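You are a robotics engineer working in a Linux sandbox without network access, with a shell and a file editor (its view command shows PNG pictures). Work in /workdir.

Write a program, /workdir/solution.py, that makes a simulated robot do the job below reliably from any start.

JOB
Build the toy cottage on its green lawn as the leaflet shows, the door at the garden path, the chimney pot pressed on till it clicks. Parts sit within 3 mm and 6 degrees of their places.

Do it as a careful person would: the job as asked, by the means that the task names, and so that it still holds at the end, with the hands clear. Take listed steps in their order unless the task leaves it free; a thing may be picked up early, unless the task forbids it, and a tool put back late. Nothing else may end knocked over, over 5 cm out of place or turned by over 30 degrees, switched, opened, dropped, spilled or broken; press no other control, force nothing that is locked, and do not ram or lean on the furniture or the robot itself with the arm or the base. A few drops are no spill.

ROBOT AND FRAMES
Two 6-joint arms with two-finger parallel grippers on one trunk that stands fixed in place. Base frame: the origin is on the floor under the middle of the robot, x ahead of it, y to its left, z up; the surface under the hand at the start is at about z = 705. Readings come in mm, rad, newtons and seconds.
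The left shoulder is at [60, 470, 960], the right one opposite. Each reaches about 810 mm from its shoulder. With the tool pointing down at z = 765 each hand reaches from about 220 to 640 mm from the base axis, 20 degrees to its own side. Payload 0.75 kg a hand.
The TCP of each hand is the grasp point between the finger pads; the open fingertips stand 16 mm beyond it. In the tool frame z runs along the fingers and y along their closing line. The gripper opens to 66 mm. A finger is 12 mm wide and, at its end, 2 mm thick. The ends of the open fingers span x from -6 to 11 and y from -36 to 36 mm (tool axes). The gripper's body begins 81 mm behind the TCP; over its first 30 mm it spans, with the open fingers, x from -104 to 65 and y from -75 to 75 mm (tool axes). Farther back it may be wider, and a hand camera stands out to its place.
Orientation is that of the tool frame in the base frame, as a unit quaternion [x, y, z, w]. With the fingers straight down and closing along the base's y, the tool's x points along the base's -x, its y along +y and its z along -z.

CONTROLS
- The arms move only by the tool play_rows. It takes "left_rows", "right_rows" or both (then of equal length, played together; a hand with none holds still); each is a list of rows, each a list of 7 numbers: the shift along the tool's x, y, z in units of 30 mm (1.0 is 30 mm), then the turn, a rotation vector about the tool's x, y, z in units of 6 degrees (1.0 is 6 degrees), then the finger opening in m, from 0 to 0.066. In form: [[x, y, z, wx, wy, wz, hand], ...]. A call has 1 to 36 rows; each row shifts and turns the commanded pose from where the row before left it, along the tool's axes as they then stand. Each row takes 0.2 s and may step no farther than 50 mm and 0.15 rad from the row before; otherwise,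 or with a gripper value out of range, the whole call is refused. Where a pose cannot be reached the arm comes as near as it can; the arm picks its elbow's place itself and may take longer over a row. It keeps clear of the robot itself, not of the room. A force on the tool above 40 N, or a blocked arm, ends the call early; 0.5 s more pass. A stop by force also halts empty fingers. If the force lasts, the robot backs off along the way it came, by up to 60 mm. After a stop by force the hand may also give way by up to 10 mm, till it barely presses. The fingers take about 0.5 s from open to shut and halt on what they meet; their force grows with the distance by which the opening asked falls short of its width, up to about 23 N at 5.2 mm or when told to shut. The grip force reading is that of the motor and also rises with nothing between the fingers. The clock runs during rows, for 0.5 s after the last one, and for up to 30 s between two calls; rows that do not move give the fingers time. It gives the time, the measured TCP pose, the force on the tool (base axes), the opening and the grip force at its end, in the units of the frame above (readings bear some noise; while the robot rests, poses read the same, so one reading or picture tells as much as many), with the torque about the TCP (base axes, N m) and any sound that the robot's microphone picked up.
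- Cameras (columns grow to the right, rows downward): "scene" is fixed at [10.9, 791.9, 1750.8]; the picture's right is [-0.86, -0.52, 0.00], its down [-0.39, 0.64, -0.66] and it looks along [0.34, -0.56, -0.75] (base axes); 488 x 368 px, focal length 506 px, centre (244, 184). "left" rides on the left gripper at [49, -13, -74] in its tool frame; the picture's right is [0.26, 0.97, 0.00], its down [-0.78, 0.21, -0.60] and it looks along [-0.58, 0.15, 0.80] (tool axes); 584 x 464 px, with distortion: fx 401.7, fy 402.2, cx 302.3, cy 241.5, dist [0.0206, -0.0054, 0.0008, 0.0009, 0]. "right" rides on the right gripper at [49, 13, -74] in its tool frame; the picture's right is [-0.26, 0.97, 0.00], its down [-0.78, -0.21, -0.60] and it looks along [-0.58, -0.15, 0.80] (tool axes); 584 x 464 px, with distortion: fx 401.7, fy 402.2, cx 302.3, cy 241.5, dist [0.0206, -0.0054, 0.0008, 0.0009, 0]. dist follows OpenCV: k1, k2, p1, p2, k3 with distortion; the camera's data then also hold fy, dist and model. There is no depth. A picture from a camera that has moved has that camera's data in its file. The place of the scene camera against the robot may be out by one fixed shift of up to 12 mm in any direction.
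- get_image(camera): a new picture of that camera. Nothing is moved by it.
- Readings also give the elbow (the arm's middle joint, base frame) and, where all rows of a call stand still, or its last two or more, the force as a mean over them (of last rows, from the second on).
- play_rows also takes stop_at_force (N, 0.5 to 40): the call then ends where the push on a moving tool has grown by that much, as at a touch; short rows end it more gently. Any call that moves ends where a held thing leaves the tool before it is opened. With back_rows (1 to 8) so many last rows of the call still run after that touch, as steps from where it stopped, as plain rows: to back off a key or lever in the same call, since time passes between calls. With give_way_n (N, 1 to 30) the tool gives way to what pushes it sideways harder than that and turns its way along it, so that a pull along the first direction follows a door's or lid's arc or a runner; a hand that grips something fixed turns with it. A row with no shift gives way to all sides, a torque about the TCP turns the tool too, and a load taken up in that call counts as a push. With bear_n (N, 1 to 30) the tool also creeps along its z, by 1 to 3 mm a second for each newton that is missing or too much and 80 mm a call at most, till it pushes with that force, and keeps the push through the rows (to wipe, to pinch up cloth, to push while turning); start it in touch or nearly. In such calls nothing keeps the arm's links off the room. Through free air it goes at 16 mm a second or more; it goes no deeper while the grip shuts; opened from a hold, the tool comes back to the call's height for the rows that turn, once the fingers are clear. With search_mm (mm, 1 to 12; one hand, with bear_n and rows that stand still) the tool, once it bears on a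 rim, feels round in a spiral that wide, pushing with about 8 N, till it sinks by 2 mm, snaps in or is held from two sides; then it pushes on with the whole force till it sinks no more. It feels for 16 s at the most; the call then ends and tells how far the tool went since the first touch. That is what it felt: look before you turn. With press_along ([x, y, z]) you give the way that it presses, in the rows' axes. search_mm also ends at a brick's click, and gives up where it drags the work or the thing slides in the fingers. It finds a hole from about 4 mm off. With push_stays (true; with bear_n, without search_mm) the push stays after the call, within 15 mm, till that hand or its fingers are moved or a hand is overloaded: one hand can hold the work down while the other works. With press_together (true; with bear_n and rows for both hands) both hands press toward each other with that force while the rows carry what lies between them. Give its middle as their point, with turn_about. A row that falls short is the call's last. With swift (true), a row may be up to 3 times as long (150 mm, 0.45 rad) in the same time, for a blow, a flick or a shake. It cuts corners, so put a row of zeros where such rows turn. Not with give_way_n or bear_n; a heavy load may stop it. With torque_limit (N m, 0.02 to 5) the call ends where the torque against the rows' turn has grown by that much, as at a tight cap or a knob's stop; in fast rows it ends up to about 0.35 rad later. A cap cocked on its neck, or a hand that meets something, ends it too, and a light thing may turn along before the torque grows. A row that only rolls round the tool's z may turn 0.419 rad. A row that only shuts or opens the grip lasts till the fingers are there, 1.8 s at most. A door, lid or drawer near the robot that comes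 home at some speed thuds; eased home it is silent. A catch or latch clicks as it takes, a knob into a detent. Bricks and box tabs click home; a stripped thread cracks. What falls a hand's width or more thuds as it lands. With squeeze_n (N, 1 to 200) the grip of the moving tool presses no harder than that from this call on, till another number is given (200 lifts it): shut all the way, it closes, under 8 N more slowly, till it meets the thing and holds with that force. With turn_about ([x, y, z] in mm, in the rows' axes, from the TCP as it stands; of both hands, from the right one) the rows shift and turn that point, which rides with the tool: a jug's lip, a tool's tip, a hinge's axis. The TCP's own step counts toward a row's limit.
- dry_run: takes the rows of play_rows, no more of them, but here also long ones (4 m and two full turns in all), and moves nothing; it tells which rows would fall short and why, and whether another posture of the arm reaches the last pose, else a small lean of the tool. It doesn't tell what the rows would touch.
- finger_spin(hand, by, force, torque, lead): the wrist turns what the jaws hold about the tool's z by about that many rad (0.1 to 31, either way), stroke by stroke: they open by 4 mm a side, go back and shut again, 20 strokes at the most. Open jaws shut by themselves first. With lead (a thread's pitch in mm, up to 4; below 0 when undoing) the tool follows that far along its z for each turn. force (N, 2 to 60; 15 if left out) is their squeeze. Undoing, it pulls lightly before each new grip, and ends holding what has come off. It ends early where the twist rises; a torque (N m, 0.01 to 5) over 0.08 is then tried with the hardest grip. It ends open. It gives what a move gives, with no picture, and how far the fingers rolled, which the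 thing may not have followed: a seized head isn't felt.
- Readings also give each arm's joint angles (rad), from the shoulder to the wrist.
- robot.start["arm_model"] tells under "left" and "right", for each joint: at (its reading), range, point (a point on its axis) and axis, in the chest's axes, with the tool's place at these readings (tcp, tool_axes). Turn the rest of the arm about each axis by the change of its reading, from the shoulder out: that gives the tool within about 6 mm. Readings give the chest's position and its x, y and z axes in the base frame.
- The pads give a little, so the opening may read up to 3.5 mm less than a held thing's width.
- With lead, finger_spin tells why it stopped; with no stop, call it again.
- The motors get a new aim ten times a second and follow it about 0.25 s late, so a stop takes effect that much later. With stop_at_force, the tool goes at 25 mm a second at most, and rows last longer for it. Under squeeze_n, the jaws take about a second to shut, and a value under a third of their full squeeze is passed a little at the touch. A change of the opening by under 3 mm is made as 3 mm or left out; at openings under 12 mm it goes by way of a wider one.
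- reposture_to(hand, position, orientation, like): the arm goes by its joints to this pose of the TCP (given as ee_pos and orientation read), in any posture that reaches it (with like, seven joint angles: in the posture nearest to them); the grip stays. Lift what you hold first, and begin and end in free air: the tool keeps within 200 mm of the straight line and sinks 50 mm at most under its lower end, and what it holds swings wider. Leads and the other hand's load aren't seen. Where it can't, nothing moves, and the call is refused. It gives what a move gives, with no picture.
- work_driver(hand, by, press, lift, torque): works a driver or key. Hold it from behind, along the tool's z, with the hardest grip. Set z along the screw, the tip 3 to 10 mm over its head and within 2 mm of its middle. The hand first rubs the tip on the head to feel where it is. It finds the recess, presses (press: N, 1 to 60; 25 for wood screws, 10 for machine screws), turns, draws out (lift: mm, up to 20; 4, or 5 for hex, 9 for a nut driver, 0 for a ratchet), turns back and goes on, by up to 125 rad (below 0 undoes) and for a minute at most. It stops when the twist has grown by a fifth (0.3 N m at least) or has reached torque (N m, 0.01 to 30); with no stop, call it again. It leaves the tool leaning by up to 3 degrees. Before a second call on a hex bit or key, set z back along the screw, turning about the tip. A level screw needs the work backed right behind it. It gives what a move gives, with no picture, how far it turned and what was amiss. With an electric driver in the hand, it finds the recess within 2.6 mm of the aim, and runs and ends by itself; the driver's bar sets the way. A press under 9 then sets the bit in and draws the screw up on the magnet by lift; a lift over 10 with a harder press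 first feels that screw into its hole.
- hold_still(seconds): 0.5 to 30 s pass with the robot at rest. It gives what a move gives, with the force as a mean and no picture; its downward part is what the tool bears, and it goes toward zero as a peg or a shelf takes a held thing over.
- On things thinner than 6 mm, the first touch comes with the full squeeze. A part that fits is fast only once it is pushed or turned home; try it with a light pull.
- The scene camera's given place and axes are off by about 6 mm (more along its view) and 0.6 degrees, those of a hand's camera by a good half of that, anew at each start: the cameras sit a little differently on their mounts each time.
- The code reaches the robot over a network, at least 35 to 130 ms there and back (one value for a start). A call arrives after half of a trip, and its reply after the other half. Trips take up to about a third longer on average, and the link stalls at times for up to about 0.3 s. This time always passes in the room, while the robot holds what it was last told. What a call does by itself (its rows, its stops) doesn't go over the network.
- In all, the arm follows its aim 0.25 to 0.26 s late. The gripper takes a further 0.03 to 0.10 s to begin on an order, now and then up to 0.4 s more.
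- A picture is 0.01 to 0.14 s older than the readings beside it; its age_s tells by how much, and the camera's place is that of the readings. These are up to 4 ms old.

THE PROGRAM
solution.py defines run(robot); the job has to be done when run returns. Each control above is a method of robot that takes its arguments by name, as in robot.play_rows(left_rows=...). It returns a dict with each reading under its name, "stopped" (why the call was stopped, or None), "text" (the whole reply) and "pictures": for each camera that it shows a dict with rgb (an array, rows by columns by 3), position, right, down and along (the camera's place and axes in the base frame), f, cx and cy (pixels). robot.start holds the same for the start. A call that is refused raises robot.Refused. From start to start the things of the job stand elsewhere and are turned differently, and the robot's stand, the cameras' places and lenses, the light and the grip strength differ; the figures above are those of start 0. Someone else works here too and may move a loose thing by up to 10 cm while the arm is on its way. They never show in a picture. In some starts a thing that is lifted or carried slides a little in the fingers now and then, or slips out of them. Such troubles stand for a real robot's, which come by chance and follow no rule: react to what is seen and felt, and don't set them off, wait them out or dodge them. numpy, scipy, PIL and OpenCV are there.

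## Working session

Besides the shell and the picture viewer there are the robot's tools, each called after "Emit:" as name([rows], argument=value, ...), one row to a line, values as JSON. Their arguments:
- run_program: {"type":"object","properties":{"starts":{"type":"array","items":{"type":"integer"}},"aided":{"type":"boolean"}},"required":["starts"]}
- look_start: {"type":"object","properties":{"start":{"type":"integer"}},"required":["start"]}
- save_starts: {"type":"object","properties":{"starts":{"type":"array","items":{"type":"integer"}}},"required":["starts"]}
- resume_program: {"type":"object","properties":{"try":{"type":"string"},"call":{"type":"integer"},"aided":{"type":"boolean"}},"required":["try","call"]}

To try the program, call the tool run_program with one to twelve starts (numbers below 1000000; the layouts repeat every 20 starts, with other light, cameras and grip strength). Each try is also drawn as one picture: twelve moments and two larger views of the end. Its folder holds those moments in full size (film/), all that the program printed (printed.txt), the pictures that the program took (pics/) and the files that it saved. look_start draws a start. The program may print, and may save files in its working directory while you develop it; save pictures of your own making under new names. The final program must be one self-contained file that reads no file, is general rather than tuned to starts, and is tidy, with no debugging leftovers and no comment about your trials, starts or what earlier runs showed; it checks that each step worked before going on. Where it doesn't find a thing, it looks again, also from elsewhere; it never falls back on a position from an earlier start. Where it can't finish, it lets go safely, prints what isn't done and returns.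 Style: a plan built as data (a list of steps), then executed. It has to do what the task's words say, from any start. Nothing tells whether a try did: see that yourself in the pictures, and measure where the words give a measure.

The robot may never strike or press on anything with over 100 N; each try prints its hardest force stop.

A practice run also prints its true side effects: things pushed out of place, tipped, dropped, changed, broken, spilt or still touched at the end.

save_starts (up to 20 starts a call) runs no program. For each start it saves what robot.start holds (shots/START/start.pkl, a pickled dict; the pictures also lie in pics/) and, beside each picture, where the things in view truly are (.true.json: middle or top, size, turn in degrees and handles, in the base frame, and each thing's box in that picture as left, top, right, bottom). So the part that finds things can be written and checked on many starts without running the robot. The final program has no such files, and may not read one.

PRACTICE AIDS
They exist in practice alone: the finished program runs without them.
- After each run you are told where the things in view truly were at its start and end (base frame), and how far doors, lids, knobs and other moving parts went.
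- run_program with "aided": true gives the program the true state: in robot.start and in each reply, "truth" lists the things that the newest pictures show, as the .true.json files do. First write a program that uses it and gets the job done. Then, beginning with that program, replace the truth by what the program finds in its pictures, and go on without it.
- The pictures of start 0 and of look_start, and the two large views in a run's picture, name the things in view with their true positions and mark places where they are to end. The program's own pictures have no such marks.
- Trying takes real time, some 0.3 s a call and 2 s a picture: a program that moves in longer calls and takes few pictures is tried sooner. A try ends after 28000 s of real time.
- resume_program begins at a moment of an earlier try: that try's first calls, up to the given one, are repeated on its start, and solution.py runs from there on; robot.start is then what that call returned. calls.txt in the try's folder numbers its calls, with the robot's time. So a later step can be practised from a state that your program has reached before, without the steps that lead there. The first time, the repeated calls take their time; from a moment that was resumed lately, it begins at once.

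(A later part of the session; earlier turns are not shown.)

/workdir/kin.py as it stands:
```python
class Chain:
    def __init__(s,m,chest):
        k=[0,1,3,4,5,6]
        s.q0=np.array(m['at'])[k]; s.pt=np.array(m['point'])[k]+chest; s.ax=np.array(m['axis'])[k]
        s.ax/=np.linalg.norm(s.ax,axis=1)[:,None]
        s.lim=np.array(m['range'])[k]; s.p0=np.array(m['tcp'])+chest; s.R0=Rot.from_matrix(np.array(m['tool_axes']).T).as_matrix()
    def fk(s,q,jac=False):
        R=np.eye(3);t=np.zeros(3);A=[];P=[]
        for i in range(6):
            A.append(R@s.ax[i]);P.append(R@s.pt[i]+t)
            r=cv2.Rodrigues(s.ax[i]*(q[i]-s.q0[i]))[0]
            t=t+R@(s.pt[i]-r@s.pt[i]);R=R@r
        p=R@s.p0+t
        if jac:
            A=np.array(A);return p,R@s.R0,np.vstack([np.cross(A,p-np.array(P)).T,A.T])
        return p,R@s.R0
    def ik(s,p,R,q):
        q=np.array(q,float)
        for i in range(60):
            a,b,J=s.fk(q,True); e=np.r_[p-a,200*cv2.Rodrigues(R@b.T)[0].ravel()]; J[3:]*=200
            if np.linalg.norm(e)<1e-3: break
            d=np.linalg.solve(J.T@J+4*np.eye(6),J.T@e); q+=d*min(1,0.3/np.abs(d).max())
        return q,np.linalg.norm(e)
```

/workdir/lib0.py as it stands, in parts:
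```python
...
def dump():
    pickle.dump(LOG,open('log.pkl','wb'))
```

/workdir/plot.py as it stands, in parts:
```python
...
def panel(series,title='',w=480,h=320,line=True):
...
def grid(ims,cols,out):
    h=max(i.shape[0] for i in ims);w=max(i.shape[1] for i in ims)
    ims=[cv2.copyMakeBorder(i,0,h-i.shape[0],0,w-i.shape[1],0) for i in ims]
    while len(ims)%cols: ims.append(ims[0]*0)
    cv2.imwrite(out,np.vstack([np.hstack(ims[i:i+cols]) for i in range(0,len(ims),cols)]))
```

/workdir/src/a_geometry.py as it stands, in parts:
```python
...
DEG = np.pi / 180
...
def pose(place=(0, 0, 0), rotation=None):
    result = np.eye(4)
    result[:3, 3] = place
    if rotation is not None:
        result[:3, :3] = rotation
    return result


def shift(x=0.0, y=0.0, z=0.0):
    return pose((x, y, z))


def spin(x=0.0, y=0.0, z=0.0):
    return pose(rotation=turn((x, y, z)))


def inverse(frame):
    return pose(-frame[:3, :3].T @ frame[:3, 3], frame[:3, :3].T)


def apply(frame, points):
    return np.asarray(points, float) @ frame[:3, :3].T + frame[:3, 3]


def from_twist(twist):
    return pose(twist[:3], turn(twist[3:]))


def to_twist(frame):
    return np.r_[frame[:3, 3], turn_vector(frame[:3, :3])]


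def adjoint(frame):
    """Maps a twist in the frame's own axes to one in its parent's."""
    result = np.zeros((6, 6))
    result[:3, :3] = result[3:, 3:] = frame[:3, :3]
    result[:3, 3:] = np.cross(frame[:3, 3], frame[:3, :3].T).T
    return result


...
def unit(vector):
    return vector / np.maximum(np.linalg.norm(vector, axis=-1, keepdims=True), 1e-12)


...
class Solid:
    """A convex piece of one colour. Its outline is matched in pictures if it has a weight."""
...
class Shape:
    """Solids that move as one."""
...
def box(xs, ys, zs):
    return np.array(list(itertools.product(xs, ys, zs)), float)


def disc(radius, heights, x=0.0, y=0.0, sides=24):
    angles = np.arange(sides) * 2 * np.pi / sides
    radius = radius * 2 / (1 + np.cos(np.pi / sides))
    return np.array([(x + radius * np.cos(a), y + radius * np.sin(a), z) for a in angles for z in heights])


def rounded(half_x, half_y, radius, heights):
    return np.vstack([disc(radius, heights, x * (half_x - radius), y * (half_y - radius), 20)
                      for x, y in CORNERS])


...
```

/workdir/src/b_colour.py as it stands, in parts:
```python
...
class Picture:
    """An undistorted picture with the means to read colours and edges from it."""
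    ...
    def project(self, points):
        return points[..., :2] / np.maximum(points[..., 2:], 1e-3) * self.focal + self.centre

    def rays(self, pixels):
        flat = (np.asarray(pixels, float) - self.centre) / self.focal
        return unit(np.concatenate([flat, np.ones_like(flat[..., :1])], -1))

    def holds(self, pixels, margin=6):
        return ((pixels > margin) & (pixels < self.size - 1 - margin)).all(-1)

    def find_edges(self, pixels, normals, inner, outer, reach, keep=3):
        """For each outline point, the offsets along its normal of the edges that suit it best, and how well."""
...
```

View /workdir/v/a.png

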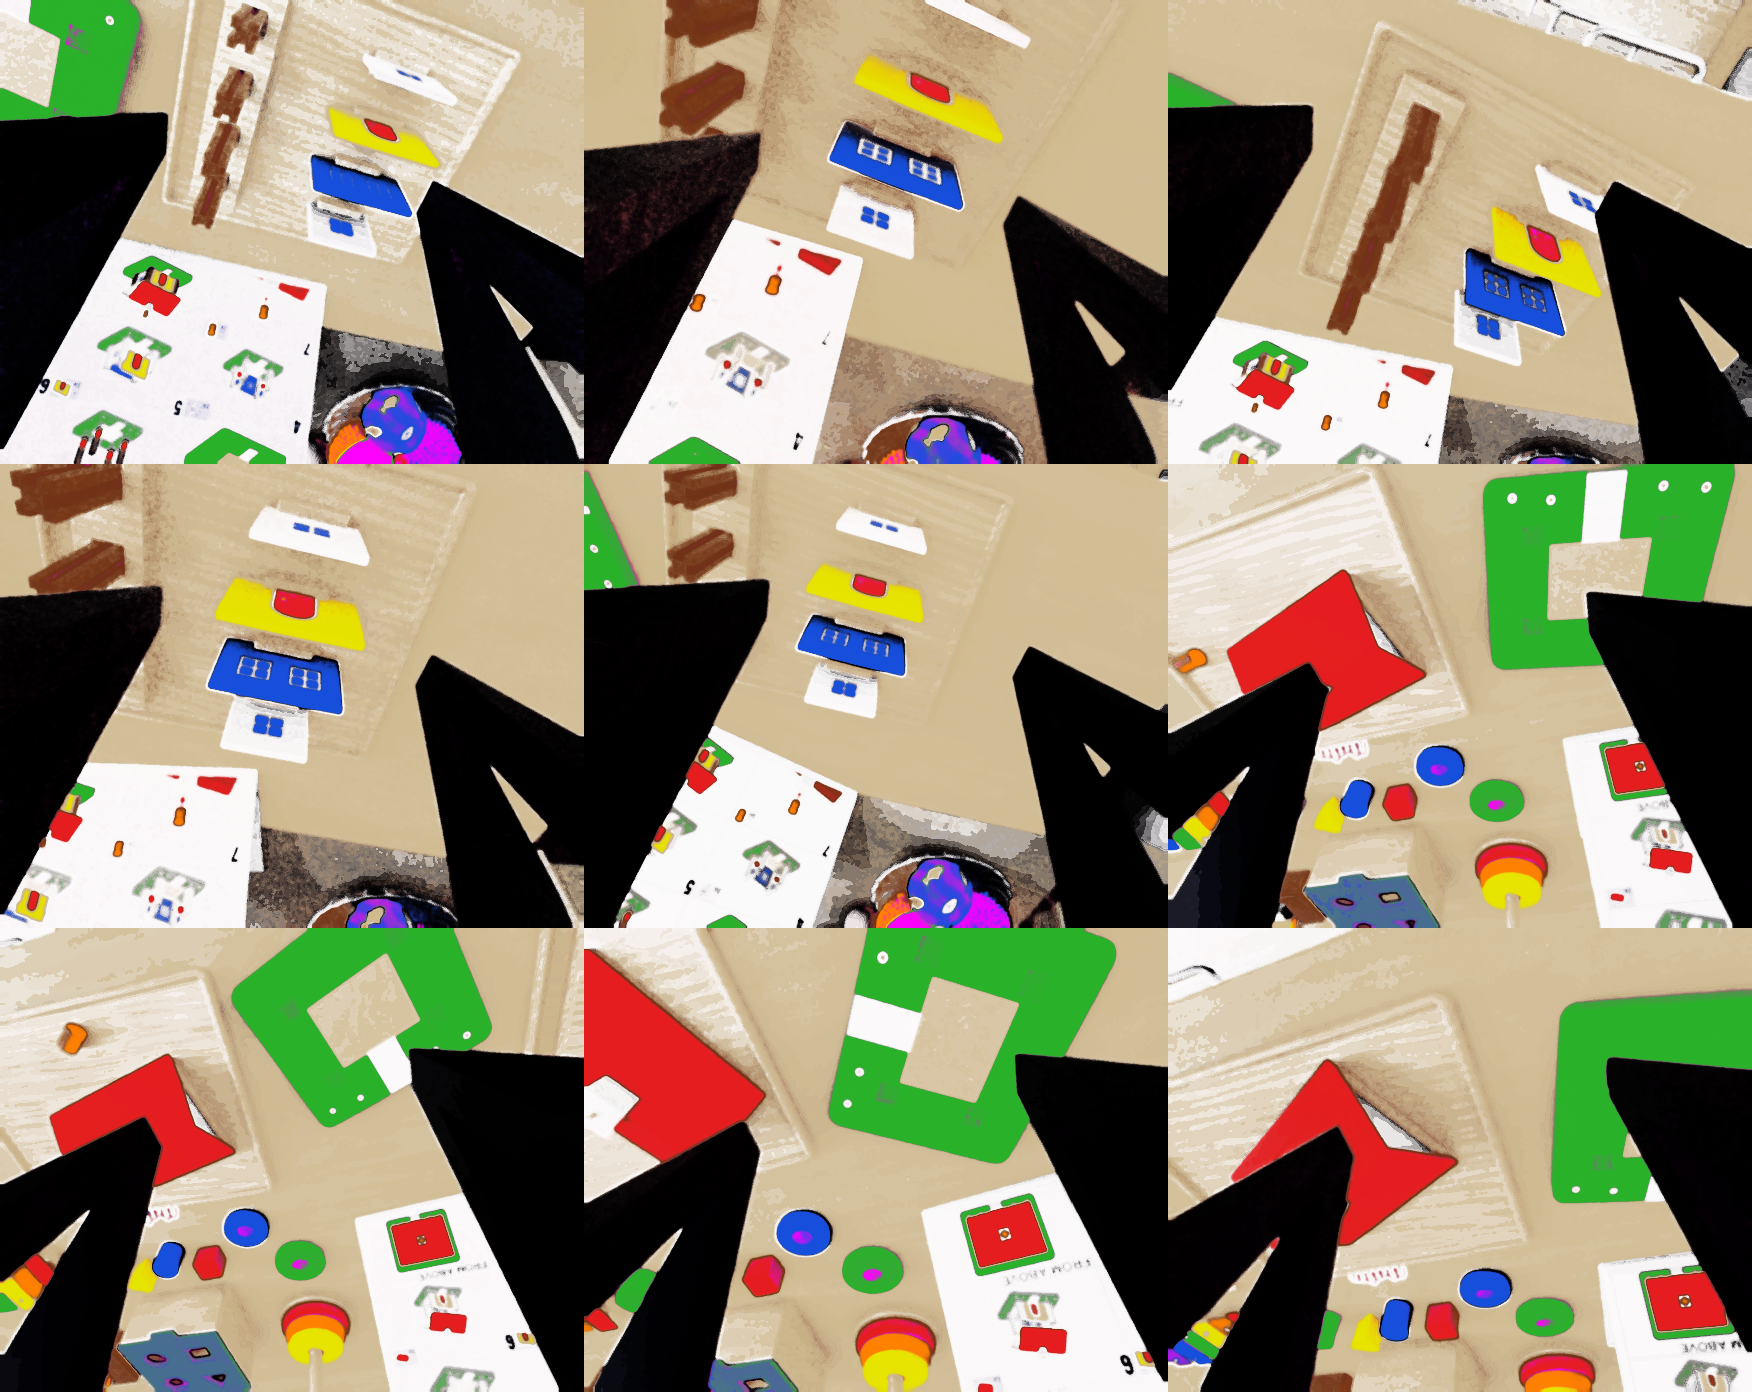

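```bash
cd /workdir; cat > t8.py <<'E'
exec(open('src/a_geometry.py').read()); exec(open('src/b_colour.py').read())
import pickle
from scipy.optimize import least_squares
np.set_printoptions(precision=2,suppress=True,linewidth=150)
def mount(st,h):
    m=st['arm_model'][h]; T=pose(np.array(m['tcp'])+st['chest position'],Rotation.from_matrix(np.array(m['tool_axes']).T).as_matrix())
    T2=pose(st[h+'_ee_pos'],Rotation.from_quat(st[h+'_orientation']).as_matrix())
    return inverse(T)@Picture(st['pictures'][h]).given, inverse(T2)@Picture(st['pictures'][h]).given
for h in ('left','right'):
    M=[mount(pickle.load(open(f'shots/{s}/start.pkl','rb')),h) for s in range(20)]
    for k in (0,1):
        tw=np.array([to_twist(m[k]) for m in M]); tw[:,3:]/=DEG; print(h,tw.mean(0),tw.std(0))
st,L=pickle.load(open('runs/004_start8/log.pkl','rb'))
M={h:mount(st,h)[1] for h in ('left','right')}
d=st['pictures']['left']; K=np.array([[d['f'],0,d['cx']],[0,d['fy'],d['cy']],[0,0,1]])
def proj(h,p):
    return cv2.projectPoints(apply(inverse(M[h]),[p]),np.zeros(3),np.zeros(3),K,d['dist'])[0].ravel()
obs={'tip+x in':[('left',66,-1,163,123),('left',22,-1,259,147),('left',66,1,431,190),('left',22,1,348,169)],
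'tip+x out':[('left',66,-1,156,121),('left',22,-1,252,145),('left',66,1,437,192),('left',22,1,353,170)],
'tip-x in':[('left',66,-1,161,160),('left',22,-1,252,184),('left',66,1,415,222),('left',22,1,336,203)],
'R tip+x in':[('right',66,-1,166,196),('right',22,-1,246,176),('right',66,1,426,131),('right',22,1,333,154)],
'R tip-x in':[('right',66,-1,181,225),('right',22,-1,258,208),('right',66,1,428,168)],
}
for k,o in obs.items():
    r=least_squares(lambda p:np.concatenate([proj(h,[p[0],s*(g/2+p[1])+p[3],p[2]])-(u,v) for h,g,s,u,v in o]),[0,0,16,0]); print(k,r.x,r.fun)
from plot import *
ims=[]
for k in (10,14,20):
    i=L[k][2]['pictures']['right']['rgb'][120:420,200:440,::-1]; ims.append(cv2.resize((255*(i/255.)**.6).astype(np.uint8),None,fx=2.7,fy=2.7,interpolation=cv2.INTER_CUBIC))
grid(ims,3,'v/a.png')
E
python3 t8.py
```

```text
left [ 48.52 -12.89 -73.09 -31.15 -23.98  72.45] [0.57 0.45 0.23 0.05 0.04 0.04]
left [ 48.55 -12.89 -73.11 -31.11 -23.97  72.42] [0.55 0.38 0.18 0.06 0.06 0.06]
right [ 48.56  12.87 -73.6  -25.67 -33.37 100.81] [0.4  0.41 0.17 0.07 0.05 0.04]
right [ 48.56  12.91 -73.59 -25.66 -33.38 100.81] [0.42 0.4  0.18 0.11 0.06 0.06]
tip+x in [ 9.18 -0.   15.9  -2.26] [ 0.04  0.28 -0.15  0.09  0.26 -0.48 -0.15  0.06]
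tip+x out [ 9.37  1.43 15.51 -2.38] [-0.47  0.34  0.32  0.41 -0.19 -1.18  0.37  0.36]
tip-x in [-0.27 -0.14 15.3  -2.22] [-0.15  1.92 -0.12 -0.85  0.56 -0.86 -0.26 -0.35]
R tip+x in [ 6.88  0.14 17.   -2.26] [-0.42 -0.74  0.15 -0.33 -0.05  0.61  0.3   0.37]
R tip-x in [-2.68  0.08 16.93 -2.44] [ 0.04  0.18 -0.11 -0.48  0.07  0.28]
```

View /workdir/v/a.png

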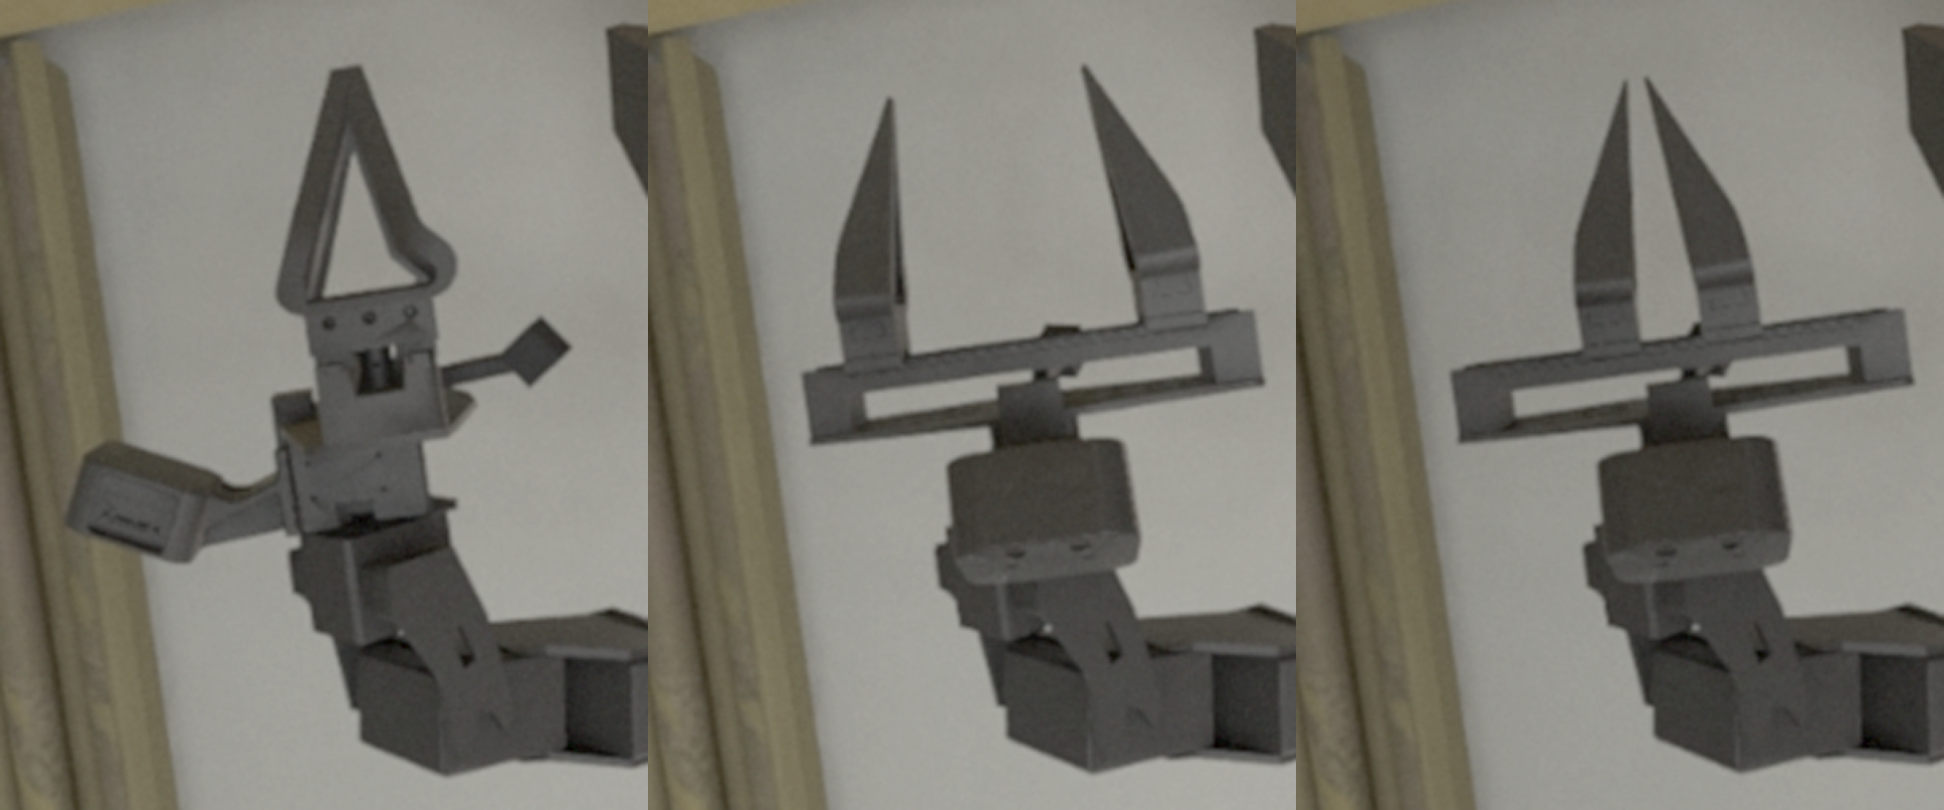

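```bash
cd /workdir; cat > src/c_world.py <<'E'


# ---------------------------------------------------------------- what is known of the room

Outline = namedtuple("Outline", "pixels normals inner outer weights blur response owners")
Match = namedtuple("Match", "share count")


def spreads(across, upward, tilt, yaw):
    """The uncertainty of a pose, from mm and degrees."""
    return np.array([across, across, upward, tilt * DEG, tilt * DEG, yaw * DEG])


class Body:
    """A rigid thing whose pose on its parent is known with some uncertainty."""

    def __init__(self, world, name, parent, local, spread, shape=None):
        self.world, self.name, self.parent, self.local, self.shape = world, name, parent, local, shape
        self.slot = world.add(self, spread)

    def placed(self):
        return self.local if self.parent is None else self.parent.placed() @ self.local

    def response(self):
        """The twist of the body, in the base frame, for each unit of error in the world's state."""
        result = np.zeros((6, len(self.world.covariance))) if self.parent is None else self.parent.response()
        result[:, self.slot] += adjoint(self.placed())
        return result

    def correct(self, error):
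        self.local = self.local @ from_twist(error)

    def loosen(self, spread, about=np.eye(4)):
        """Allows for the body having moved by about that much, in the given frame on it."""
        moved = adjoint(about) * spread
        self.world.covariance[self.slot, self.slot] += moved @ moved.T

    def put(self, parent, local, spread):
        """Replaces what is known of the body."""
        self.parent, self.local = parent, local
        self.world.covariance[self.slot] = 0
        self.world.covariance[:, self.slot] = 0
        self.loosen(spread)

    def hang_on(self, parent):
        """Lets the body ride on another one from now on, where it is."""
        placed = self.placed()
        change = np.eye(len(self.world.covariance))
        change[self.slot] = adjoint(inverse(placed)) @ (self.response() - (parent.response() if parent else 0))
        self.world.covariance = change @ self.world.covariance @ change.T
        self.parent, self.local = parent, inverse(parent.placed()) @ placed if parent else placed

    def doubt(self, other, about=np.eye(4)):
        """The standard deviations of the pose of a frame on the body, relative to another body."""
        response = adjoint(inverse(self.placed() @ about)) @ (self.response() - other.response())
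        return np.sqrt(np.maximum(np.diag(response @ self.world.covariance @ response.T), 0))


class World:
    """A Kalman filter over all bodies, corrected by the outlines that pictures show."""

    POINT_SPACING = 5.0
    POINTS_ALIKE = 8.0

    def __init__(self):
        self.bodies = []
        self.covariance = np.zeros((0, 0))
        self.random = np.random.default_rng(0)

    def add(self, body, spread):
        size = len(self.covariance)
        slot = slice(size, size + len(spread))
        self.covariance = np.pad(self.covariance, (0, len(spread)))
        self.covariance[slot, slot] = np.diag(np.square(spread))
        self.bodies.append(body)
        return slot

    def snapshot(self):
        return [(body.parent, body.local) for body in self.bodies], self.covariance.copy()

    def restore(self, snapshot):
        for body, (parent, local) in zip(self.bodies, snapshot[0]):
            body.parent, body.local = parent, local
        self.covariance = snapshot[1].copy()

    def correct(self, error):
        for body in self.bodies:
            body.correct(error[body.slot])

    def measure(self, response, residual, spread):
        """Takes in a linear measurement of the state's error."""
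        cross = self.covariance @ response.T
        gain = cross @ np.linalg.inv(response @ cross + np.diag(np.square(spread)))
        self.correct(gain @ residual)
        self.covariance = self.covariance - gain @ cross.T

    def cast(self, origin, rays, without=()):
        far, colour = np.full(len(rays), np.inf), np.zeros(len(rays), int)
        for body in self.bodies:
            if body.shape and body not in without:
                back = inverse(body.placed())
                its_far, its_colour = body.shape.cast(apply(back, origin), rays @ back[:3, :3].T)
                colour = np.where(its_far < far, its_colour, colour)
                far = np.minimum(far, its_far)
        return far, colour

    def outline(self, picture, camera, bodies, without=()):
        """The points of the bodies' outlines at which the picture should show a change of colour."""
        view = camera.placed()
        eye, axes = view[:3, 3], view[:3, :3]
        pieces = []
        for number, body in enumerate(bodies):
            placed = body.placed()
            points, normals, colours, weights = body.shape.outline(apply(inverse(placed), eye),
                                                                   self.POINT_SPACING / picture.focal[0])
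            pieces.append(((apply(placed, points) - eye) @ axes, normals @ placed[:3, :3].T @ axes, colours,
                           weights, np.full(len(points), number)))
        points, normals, inner, weights, owners = map(np.concatenate, zip(*pieces))
        pixels, normals = picture.project(points), unit(normals[:, :2])
        keep = np.flatnonzero((points[:, 2] > 15) & picture.holds(pixels))
        sides = np.vstack([pixels[keep] + side * normals[keep] for side in (-0.02, -2.0, 2.5)])
        far, colour = (a.reshape(3, -1) for a in self.cast(eye, picture.rays(sides) @ axes.T, without))
        distance = np.linalg.norm(points[keep], axis=1)
        seen = ((far[0] > distance - 1.5) & (colour[0] == inner[keep]) & (colour[1] == inner[keep])
                & (colour[2] != inner[keep]) & (far[2] > distance - 10))
        keep, outer = keep[seen], colour[2][seen]
        points, normals, owners = points[keep], normals[keep], owners[keep]
        depth = points[:, 2:]
        pull = normals * picture.focal / depth
        pull = np.hstack([pull, -(pull * points[:, :2]).sum(1, keepdims=True) / depth]) @ axes.T
        per_twist = np.hstack([pull, np.cross(points @ axes.T + eye, pull)])
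        response = np.zeros((len(keep), len(self.covariance)))
        of_camera = camera.response()
        for number, body in enumerate(bodies):
            response[owners == number] = per_twist[owners == number] @ (body.response() - of_camera)
        blur = np.hypot(0.45, 0.15 * picture.focal[0] / depth[:, 0])
        return Outline(pixels[keep], normals, inner[keep], outer, weights[keep], blur, response, owners)

    def match(self, picture, camera, bodies, without=()):
        """Corrects the state by a picture, and tells for each body how well its outline fits."""
        before = self.snapshot()
        values, vectors = np.linalg.eigh(self.covariance)
        root = vectors * np.sqrt(np.maximum(values, 0))
        state = np.zeros(len(root))
        for reach in (1.0, 0.25, 0.0):
            outline = self.outline(picture, camera, bodies, without)
            if len(outline.pixels) < 8:
                self.restore(before)
                return {body: Match(0.0, 0.0) for body in bodies}
            response = outline.response @ root
            doubt = reach * np.minimum(np.linalg.norm(response, axis=1), 25)
            offsets, suits = picture.find_edges(outline.pixels, outline.normals, outline.inner, outline.outer,
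                                                int(2.5 * np.percentile(doubt, 95)) + 4)
            offsets = offsets + (response @ state)[:, None]
            state, information = self.settle(outline, response, offsets, suits, doubt, state, reach == 1.0)
            self.restore(before)
            self.correct(root @ state)
        self.covariance = root @ np.linalg.solve(np.eye(len(root)) + information, root.T)
        near = np.abs(offsets - (response @ state)[:, None]) < 1.0 + outline.blur[:, None]
        fits = (near & (suits > 0.2)).any(1) * outline.weights
        self.debug = (outline, fits, state)
        counts = [outline.weights[outline.owners == k].sum() for k in range(len(bodies))]
        return {body: Match(fits[outline.owners == k].sum() / max(counts[k], 1e-6), counts[k])
                for k, body in enumerate(bodies)}

    def settle(self, outline, response, offsets, suits, doubt, state, widely):
        """The whitened state that best lays the outline on the edges found, and the information gained."""
        values, vectors = np.linalg.eigh(response.T @ response)
        basis = vectors[:, values > 0.5]
        reduced = response @ basis
        offsets = offsets - (response @ state - reduced @ (basis.T @ state))[:, None]
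        weights = outline.weights / self.POINTS_ALIKE

        def likeness(guess, width):
            return suits * np.exp(-0.5 * ((offsets - (guess @ reduced.T)[..., None]) / width[:, None]) ** 2)

        def score(guess, width):
            return np.log(0.08 + likeness(guess, width).sum(-1)) @ weights - 0.5 * (guess ** 2).sum(-1)

        guesses = [basis.T @ state]
        if widely and np.percentile(doubt, 90) > 2.5:
            draws = self.random.normal(size=(400, basis.shape[1]))
            order = np.argsort(-score(draws, np.hypot(1.0, 0.4 * doubt)) - 0.4 * (draws ** 2).sum(1))
            guesses += list(draws[order[:7]])
        results = []
        for number, guess in enumerate(guesses):
            for share in (1.0, 0.7, 0.5, 0.35, 0.25, 0.17, 0.1, 0.05, 0.0, 0.0, 0.0)[2 if number else 0:]:
                width = np.hypot(1.6 * outline.blur, share * doubt)
                like = likeness(guess, width)
                like /= 0.08 + like.sum(1, keepdims=True)
                strength = weights * (1.6 / width) ** 2
                information = (reduced.T * (strength * like.sum(1))) @ reduced
                guess = np.linalg.solve(np.eye(len(guess)) + information,
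                                        reduced.T @ (strength * (like * offsets).sum(1)))
            results.append((score(guess, width), guess, information))
        _, guess, information = max(results, key=lambda result: result[0])
        return basis @ guess, basis @ information @ basis.T
E
cat > shapes0.py <<'E'
def lawn_shape():
    top=(0,0.05)
    return Shape([Solid(rounded(95,85,12,(-22,0)),'green',0.5),Solid(box((-42,42),(-34,34),top),'wood'),Solid(box((-15.5,15.5),(-84.3,-34),top),'white')]+
      [Solid(disc(4.3,top,x,y,12),'white') for x,y in ((-72.6,-71.6),(-42,-68.1),(44.1,-71.6),(76.8,-68.3))])
def finger_shape(side,weight=1.0):
    p=np.array([(-1.5,0,16),(8,0,16),(-1.5,1.4,16),(8,1.4,16),(-13,3.7,-30),(19.5,3.7,-30),(-13,17,-30),(19.5,17,-30)],float)
    b=np.vstack([box((-21,21),(5.5,27),(-36,-62)),box((31,),(5.5,27),(-42,-56))])
    return Shape([Solid(p*(1,side,1),'black',weight),Solid(b*(1,side,1),'black',0)])
E
cat > dev.py <<'E'
import pickle,json,time,glob,sys
from plot import *
def draw(picture,world,title='',scale=1.0,o=None):
    im=(255*(picture.rgb.clip(0,255)[...,::-1]/255.)**0.65).astype(np.uint8).copy()
    im=cv2.resize(im,None,fx=scale,fy=scale,interpolation=cv2.INTER_CUBIC)
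    o,f=o or world.debug[:2]
    for p,k in zip(o.pixels,f):
        q=tuple(np.round(((p+.5)*scale-.5)*16).astype(int)); cv2.circle(im,q,14,(255,255,0) if k else (0,0,255),-1,cv2.LINE_AA,4)
    cv2.putText(im,title,(3,14),0,.45,(0,255,255)); return im
np.set_printoptions(precision=2,suppress=True,linewidth=170)
E
cat > t9.py <<'E'
for f in ('src/a_geometry.py','src/b_colour.py','src/c_world.py','shapes0.py','dev.py'): exec(open(f).read())
ims=[];out=[]
LS=lawn_shape();FS=[finger_shape(s,0) for s in (1,-1)]
for s in (4,14):
    st,rec=pickle.load(open(f'runs/003_start{s}/rec.pkl','rb'))
    l=[t for t in st['truth'] if 'lawn' in t['name']][0]
    for h in ('left','right'):
        M=inverse(pose(st[h+'_ee_pos'],Rotation.from_quat(st[h+'_orientation']).as_matrix()))@Picture(st['pictures'][h]).given
        C=np.eye(4)
        for k,x in enumerate([x for x in rec if x[0]==h and x[4]]):
            pic=Picture(x[4]['pictures'][h]); t0=time.time()
            for rep in range(2):
                W=World(); 
                cam=Body(W,'cam',None,pic.given@C,spreads(6,6,2,2) if k==0 and rep==0 else spreads(2,2,.6,.6))
                lawn=Body(W,'lawn',None,shift(*l['centre'][:2],727)@spin(z=l['yaw']*DEG),spreads(0,0,0,0),LS)
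                for sd,F in zip((1,-1),FS): Body(W,'f',cam,inverse(M)@shift(y=33*sd),np.zeros(6),F)
                m=W.match(pic,cam,[lawn]); C=inverse(pic.given)@cam.local
                if k: break
            out.append((s,h,k,x[1],x[2],x[3],pic.given,cam.local,m[lawn],M,W.covariance[:6,:6]))
            if k in (0,35,40): ims.append(draw(pic,W,'%.2f %d'%m[lawn]))
            if k%10==0: print(s,h,k,'%.2f %d'%m[lawn],to_twist(C)*[1,1,1,57.3,57.3,57.3],cam.doubt(lawn)*[1,1,1,57.3,57.3,57.3],'%.2fs'%(time.time()-t0))
pickle.dump([tuple(tuple(y) if isinstance(y,Match) else y for y in x) for x in out],open('camtrue.pkl','wb'))
grid(ims[:6],3,'v/a.png')
E
python3 t9.py
```

```text
4 left 0 0.87 226 [-0.78  3.34 -0.75 -1.57  0.73  4.02] [0.81 0.84 0.3  0.19 0.19 0.11] 0.07s
4 left 10 0.91 217 [-1.04  2.93 -0.24 -1.72  0.85  3.95] [0.72 0.78 0.34 0.18 0.17 0.1 ] 0.02s
4 left 20 0.85 241 [-1.77  3.41 -1.2  -1.5   0.72  4.23] [0.84 0.71 0.25 0.17 0.2  0.11] 0.03s
4 left 30 0.79 180 [-2.37  3.62 -1.96 -1.78  0.7   4.  ] [1.18 0.97 0.44 0.21 0.26 0.15] 0.02s
4 left 40 0.87 219 [-1.3   2.64 -0.32 -2.14  0.73  3.83] [0.69 0.73 0.4  0.17 0.16 0.1 ] 0.03s
4 right 0 0.87 230 [ 3.93  3.5  -0.55  1.57 -0.03  1.11] [0.85 0.8  0.32 0.18 0.19 0.11] 0.06s
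4 right 10 0.87 219 [ 4.27  4.52 -0.68  1.71  0.02  1.11] [0.84 0.76 0.37 0.18 0.19 0.11] 0.02s
4 right 20 0.85 236 [ 3.81  3.08 -0.38  1.44 -0.04  1.14] [0.78 0.81 0.31 0.19 0.19 0.11] 0.02s
4 right 30 0.90 179 [ 4.54  2.76 -0.42  1.56  0.12  1.15] [0.79 1.   0.56 0.25 0.18 0.12] 0.02s
4 right 40 0.95 110 [ 4.67  4.97 -1.93  1.75  0.22  1.06] [1.27 1.33 0.62 0.33 0.27 0.16] 0.02s
14 left 0 0.89 196 [ 3.62  2.06 -1.03 -0.16 -0.81 -1.22] [0.81 0.89 0.43 0.2  0.19 0.14] 0.05s
14 left 10 0.90 218 [ 3.55  2.03 -1.09 -0.1  -0.94 -1.21] [0.66 0.69 0.38 0.16 0.16 0.12] 0.02s
14 left 20 0.84 208 [ 3.47  2.05 -1.27 -0.25 -0.69 -1.21] [0.81 0.77 0.28 0.18 0.19 0.14] 0.02s
14 left 30 0.84 162 [ 3.63  1.68 -1.58  0.09 -0.72 -1.08] [1.09 0.92 0.41 0.19 0.24 0.15] 0.02s
14 left 40 0.87 220 [ 3.74  2.25 -1.47  0.11 -0.85 -1.27] [0.61 0.7  0.4  0.17 0.15 0.12] 0.03s
14 right 0 0.91 227 [-0.72  2.73  0.71  0.8   2.47  2.68] [0.73 0.76 0.31 0.17 0.17 0.12] 0.06s
14 right 10 0.88 242 [-0.76  3.2   0.57  1.    2.63  2.59] [0.68 0.69 0.32 0.16 0.17 0.11] 0.02s
14 right 20 0.86 246 [-0.63  1.89  1.4   0.5   2.31  2.78] [0.69 0.74 0.26 0.17 0.16 0.12] 0.03s
14 right 30 0.83 215 [-0.75  0.63  1.94  0.14  3.02  2.65] [0.73 0.85 0.5  0.21 0.16 0.13] 0.02s
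14 right 40 0.83 198 [-0.64  3.78 -1.06  1.47  3.    2.25] [0.88 1.02 0.56 0.25 0.21 0.11] 0.02s
```

View /workdir/v/a.png

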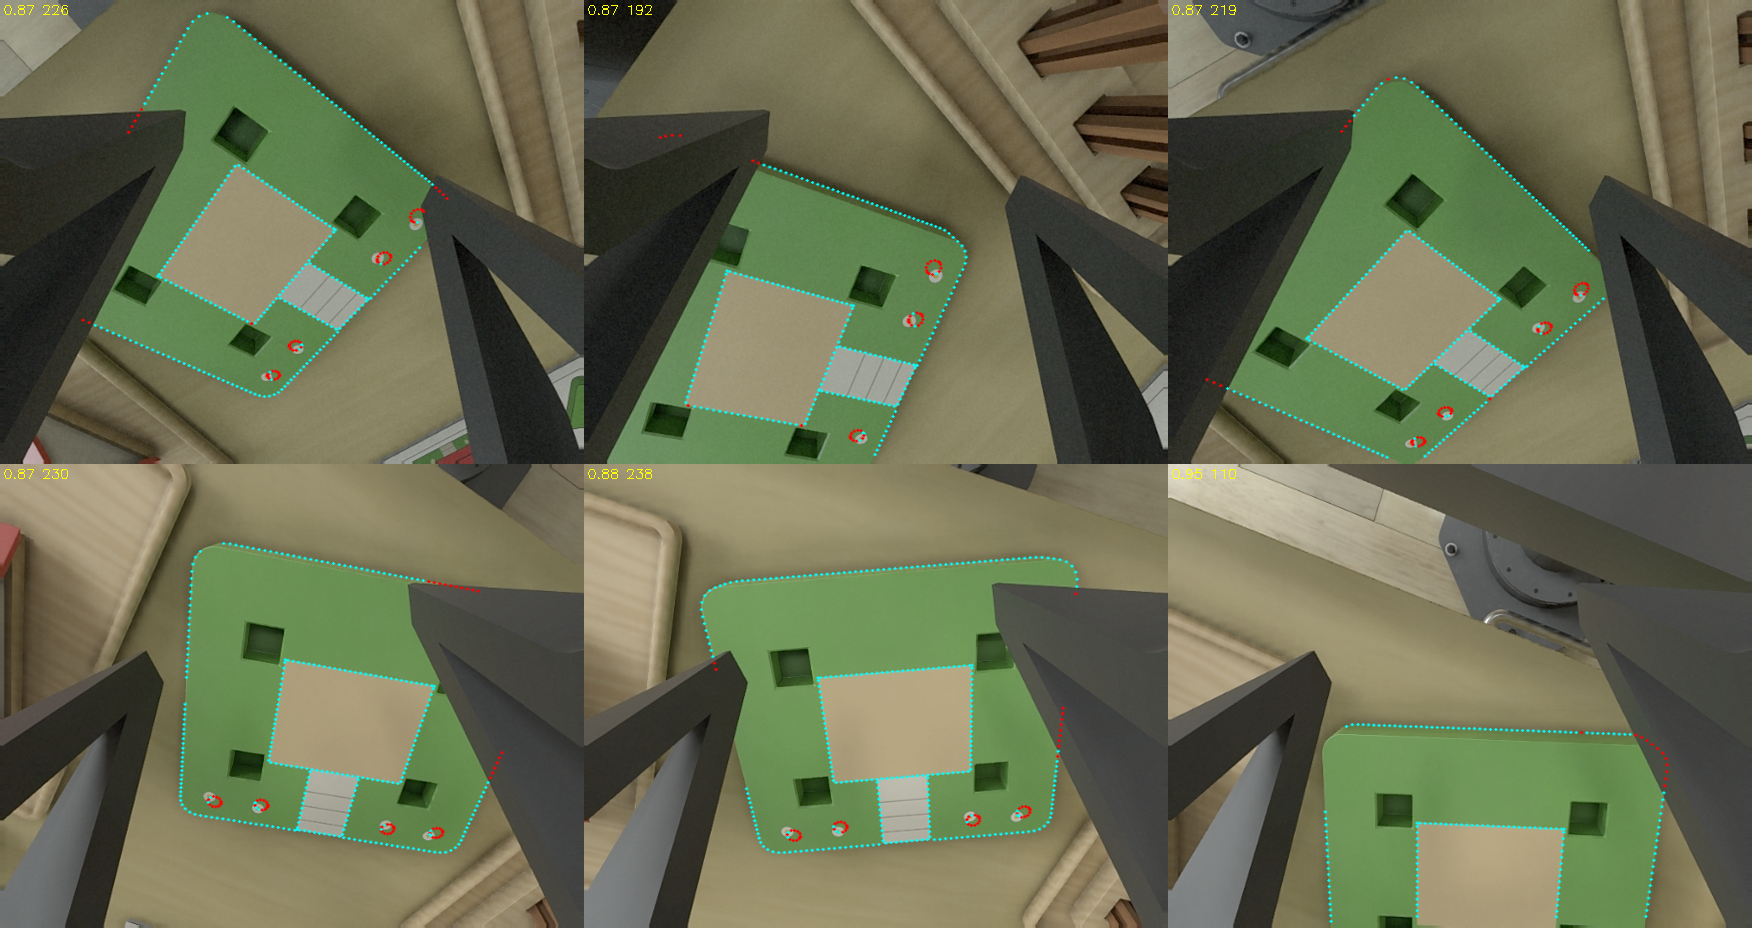

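```bash
cd /workdir; sed -i 's/((-72.6,-71.6),(-42,-68.1),(44.1,-71.6),(76.8,-68.3))/((72.6,-71.6),(42,-68.1),(-44.1,-71.6),(-76.8,-68.3))/' shapes0.py; python3 t9.py | head -3
cat > t10.py <<'E'
for f in ('lib0.py','kin.py','src/a_geometry.py','dev.py'): exec(open(f).read())
out=pickle.load(open('camtrue.pkl','rb'))
ims=[]
for s in (4,14):
    st,_=pickle.load(open(f'runs/003_start{s}/rec.pkl','rb'))
    for h in ('left','right'):
        c=Chain(st['arm_model'][h],np.array(st['chest position']))
        O=[x for x in out if x[0]==s and x[1]==h]
        D=[];Q=[];E=[];Z=[]
        for _,_,k,qc,r1,r2,given,true,m,M,cov in O:
            T=given@inverse(M); qr,_=c.ik(T[:3,3],T[:3,:3],qc)
            T2=true@inverse(M); qt,_=c.ik(T2[:3,3],T2[:3,:3],qc)
            D.append(qt-qr);Q.append(qr);E.append(qr-np.array((r2 or r1)[h+'_joint angles'])[[0,1,3,4,5,6]])
            L=inverse(T)@[*O[0][4]['left_ee_pos'],1]
            Z.append((apply(T2,[0,0,85])-apply(T,[0,0,85])))
        D=np.array(D)*1000;E=np.array(E)*1000;Q=np.array(Q);Z=np.array(Z)
        print(s,h,'offset',D.mean(0),'sd',D[:27].std(0),D[27:].std(0),'pic-read sd',E.std(0))
        print('   point 85 below: sd',Z[:27].std(0),Z[27:].std(0))
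        for j in range(6): ims.append(panel([(range(len(D)),D[:,j]-D[:,j].mean()),(range(27),(Q[:27,j]-Q[:27,j].mean())*100)],f'{s}{h} j{j}',320,240))
grid(ims,6,'v/a.png')
E
python3 t10.py
```

```text
4 left 0 0.97 225 [-0.75  2.96 -0.68 -1.66  0.73  4.01] [0.8  0.8  0.29 0.18 0.18 0.1 ] 0.07s
4 left 10 0.98 217 [-1.01  2.64 -0.18 -1.78  0.85  3.94] [0.71 0.75 0.34 0.17 0.17 0.09] 0.03s
4 left 20 0.96 240 [-1.94  3.07 -1.22 -1.58  0.77  4.21] [0.83 0.67 0.24 0.16 0.2  0.1 ] 0.03s
4 left offset [ 18.57  11.48 -32.18 -58.15  21.99 -18.55] sd [1.92 0.91 1.1  1.22 0.62 2.14] [2.4  2.89 5.64 2.67 5.02 2.74] pic-read sd [0.62 0.7  1.09 0.96 0.76 0.72]
   point 85 below: sd [0.57 0.51 0.8 ] [1.18 1.74 1.82]
4 right offset [ -2.21  20.57 -37.91  22.26  37.51   9.4 ] sd [1.04 1.74 3.82 1.23 2.6  0.6 ] [2.72 2.12 4.46 2.06 2.29 3.38] pic-read sd [0.56 0.84 1.11 1.   0.97 0.92]
   point 85 below: sd [0.37 0.47 0.62] [1.29 0.94 1.34]
14 left offset [-12.94 -13.63  15.51  18.46 -15.63  -7.82] sd [0.56 1.06 2.04 1.15 1.67 0.69] [1.71 3.67 6.99 2.79 4.23 2.99] pic-read sd [0.6  0.73 1.01 1.03 1.33 0.8 ]
   point 85 below: sd [0.4  0.3  0.27] [0.85 0.98 0.44]
14 right offset [-21.56  -0.45   1.44  62.18 -13.93 -28.23] sd [0.6  0.74 1.64 0.97 2.57 1.07] [1.17 1.62 3.74 2.18 4.08 2.15] pic-read sd [0.73 0.78 1.21 0.96 1.17 1.02]
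   point 85 below: sd [0.32 0.44 0.83] [1.56 1.13 2.2 ]
```

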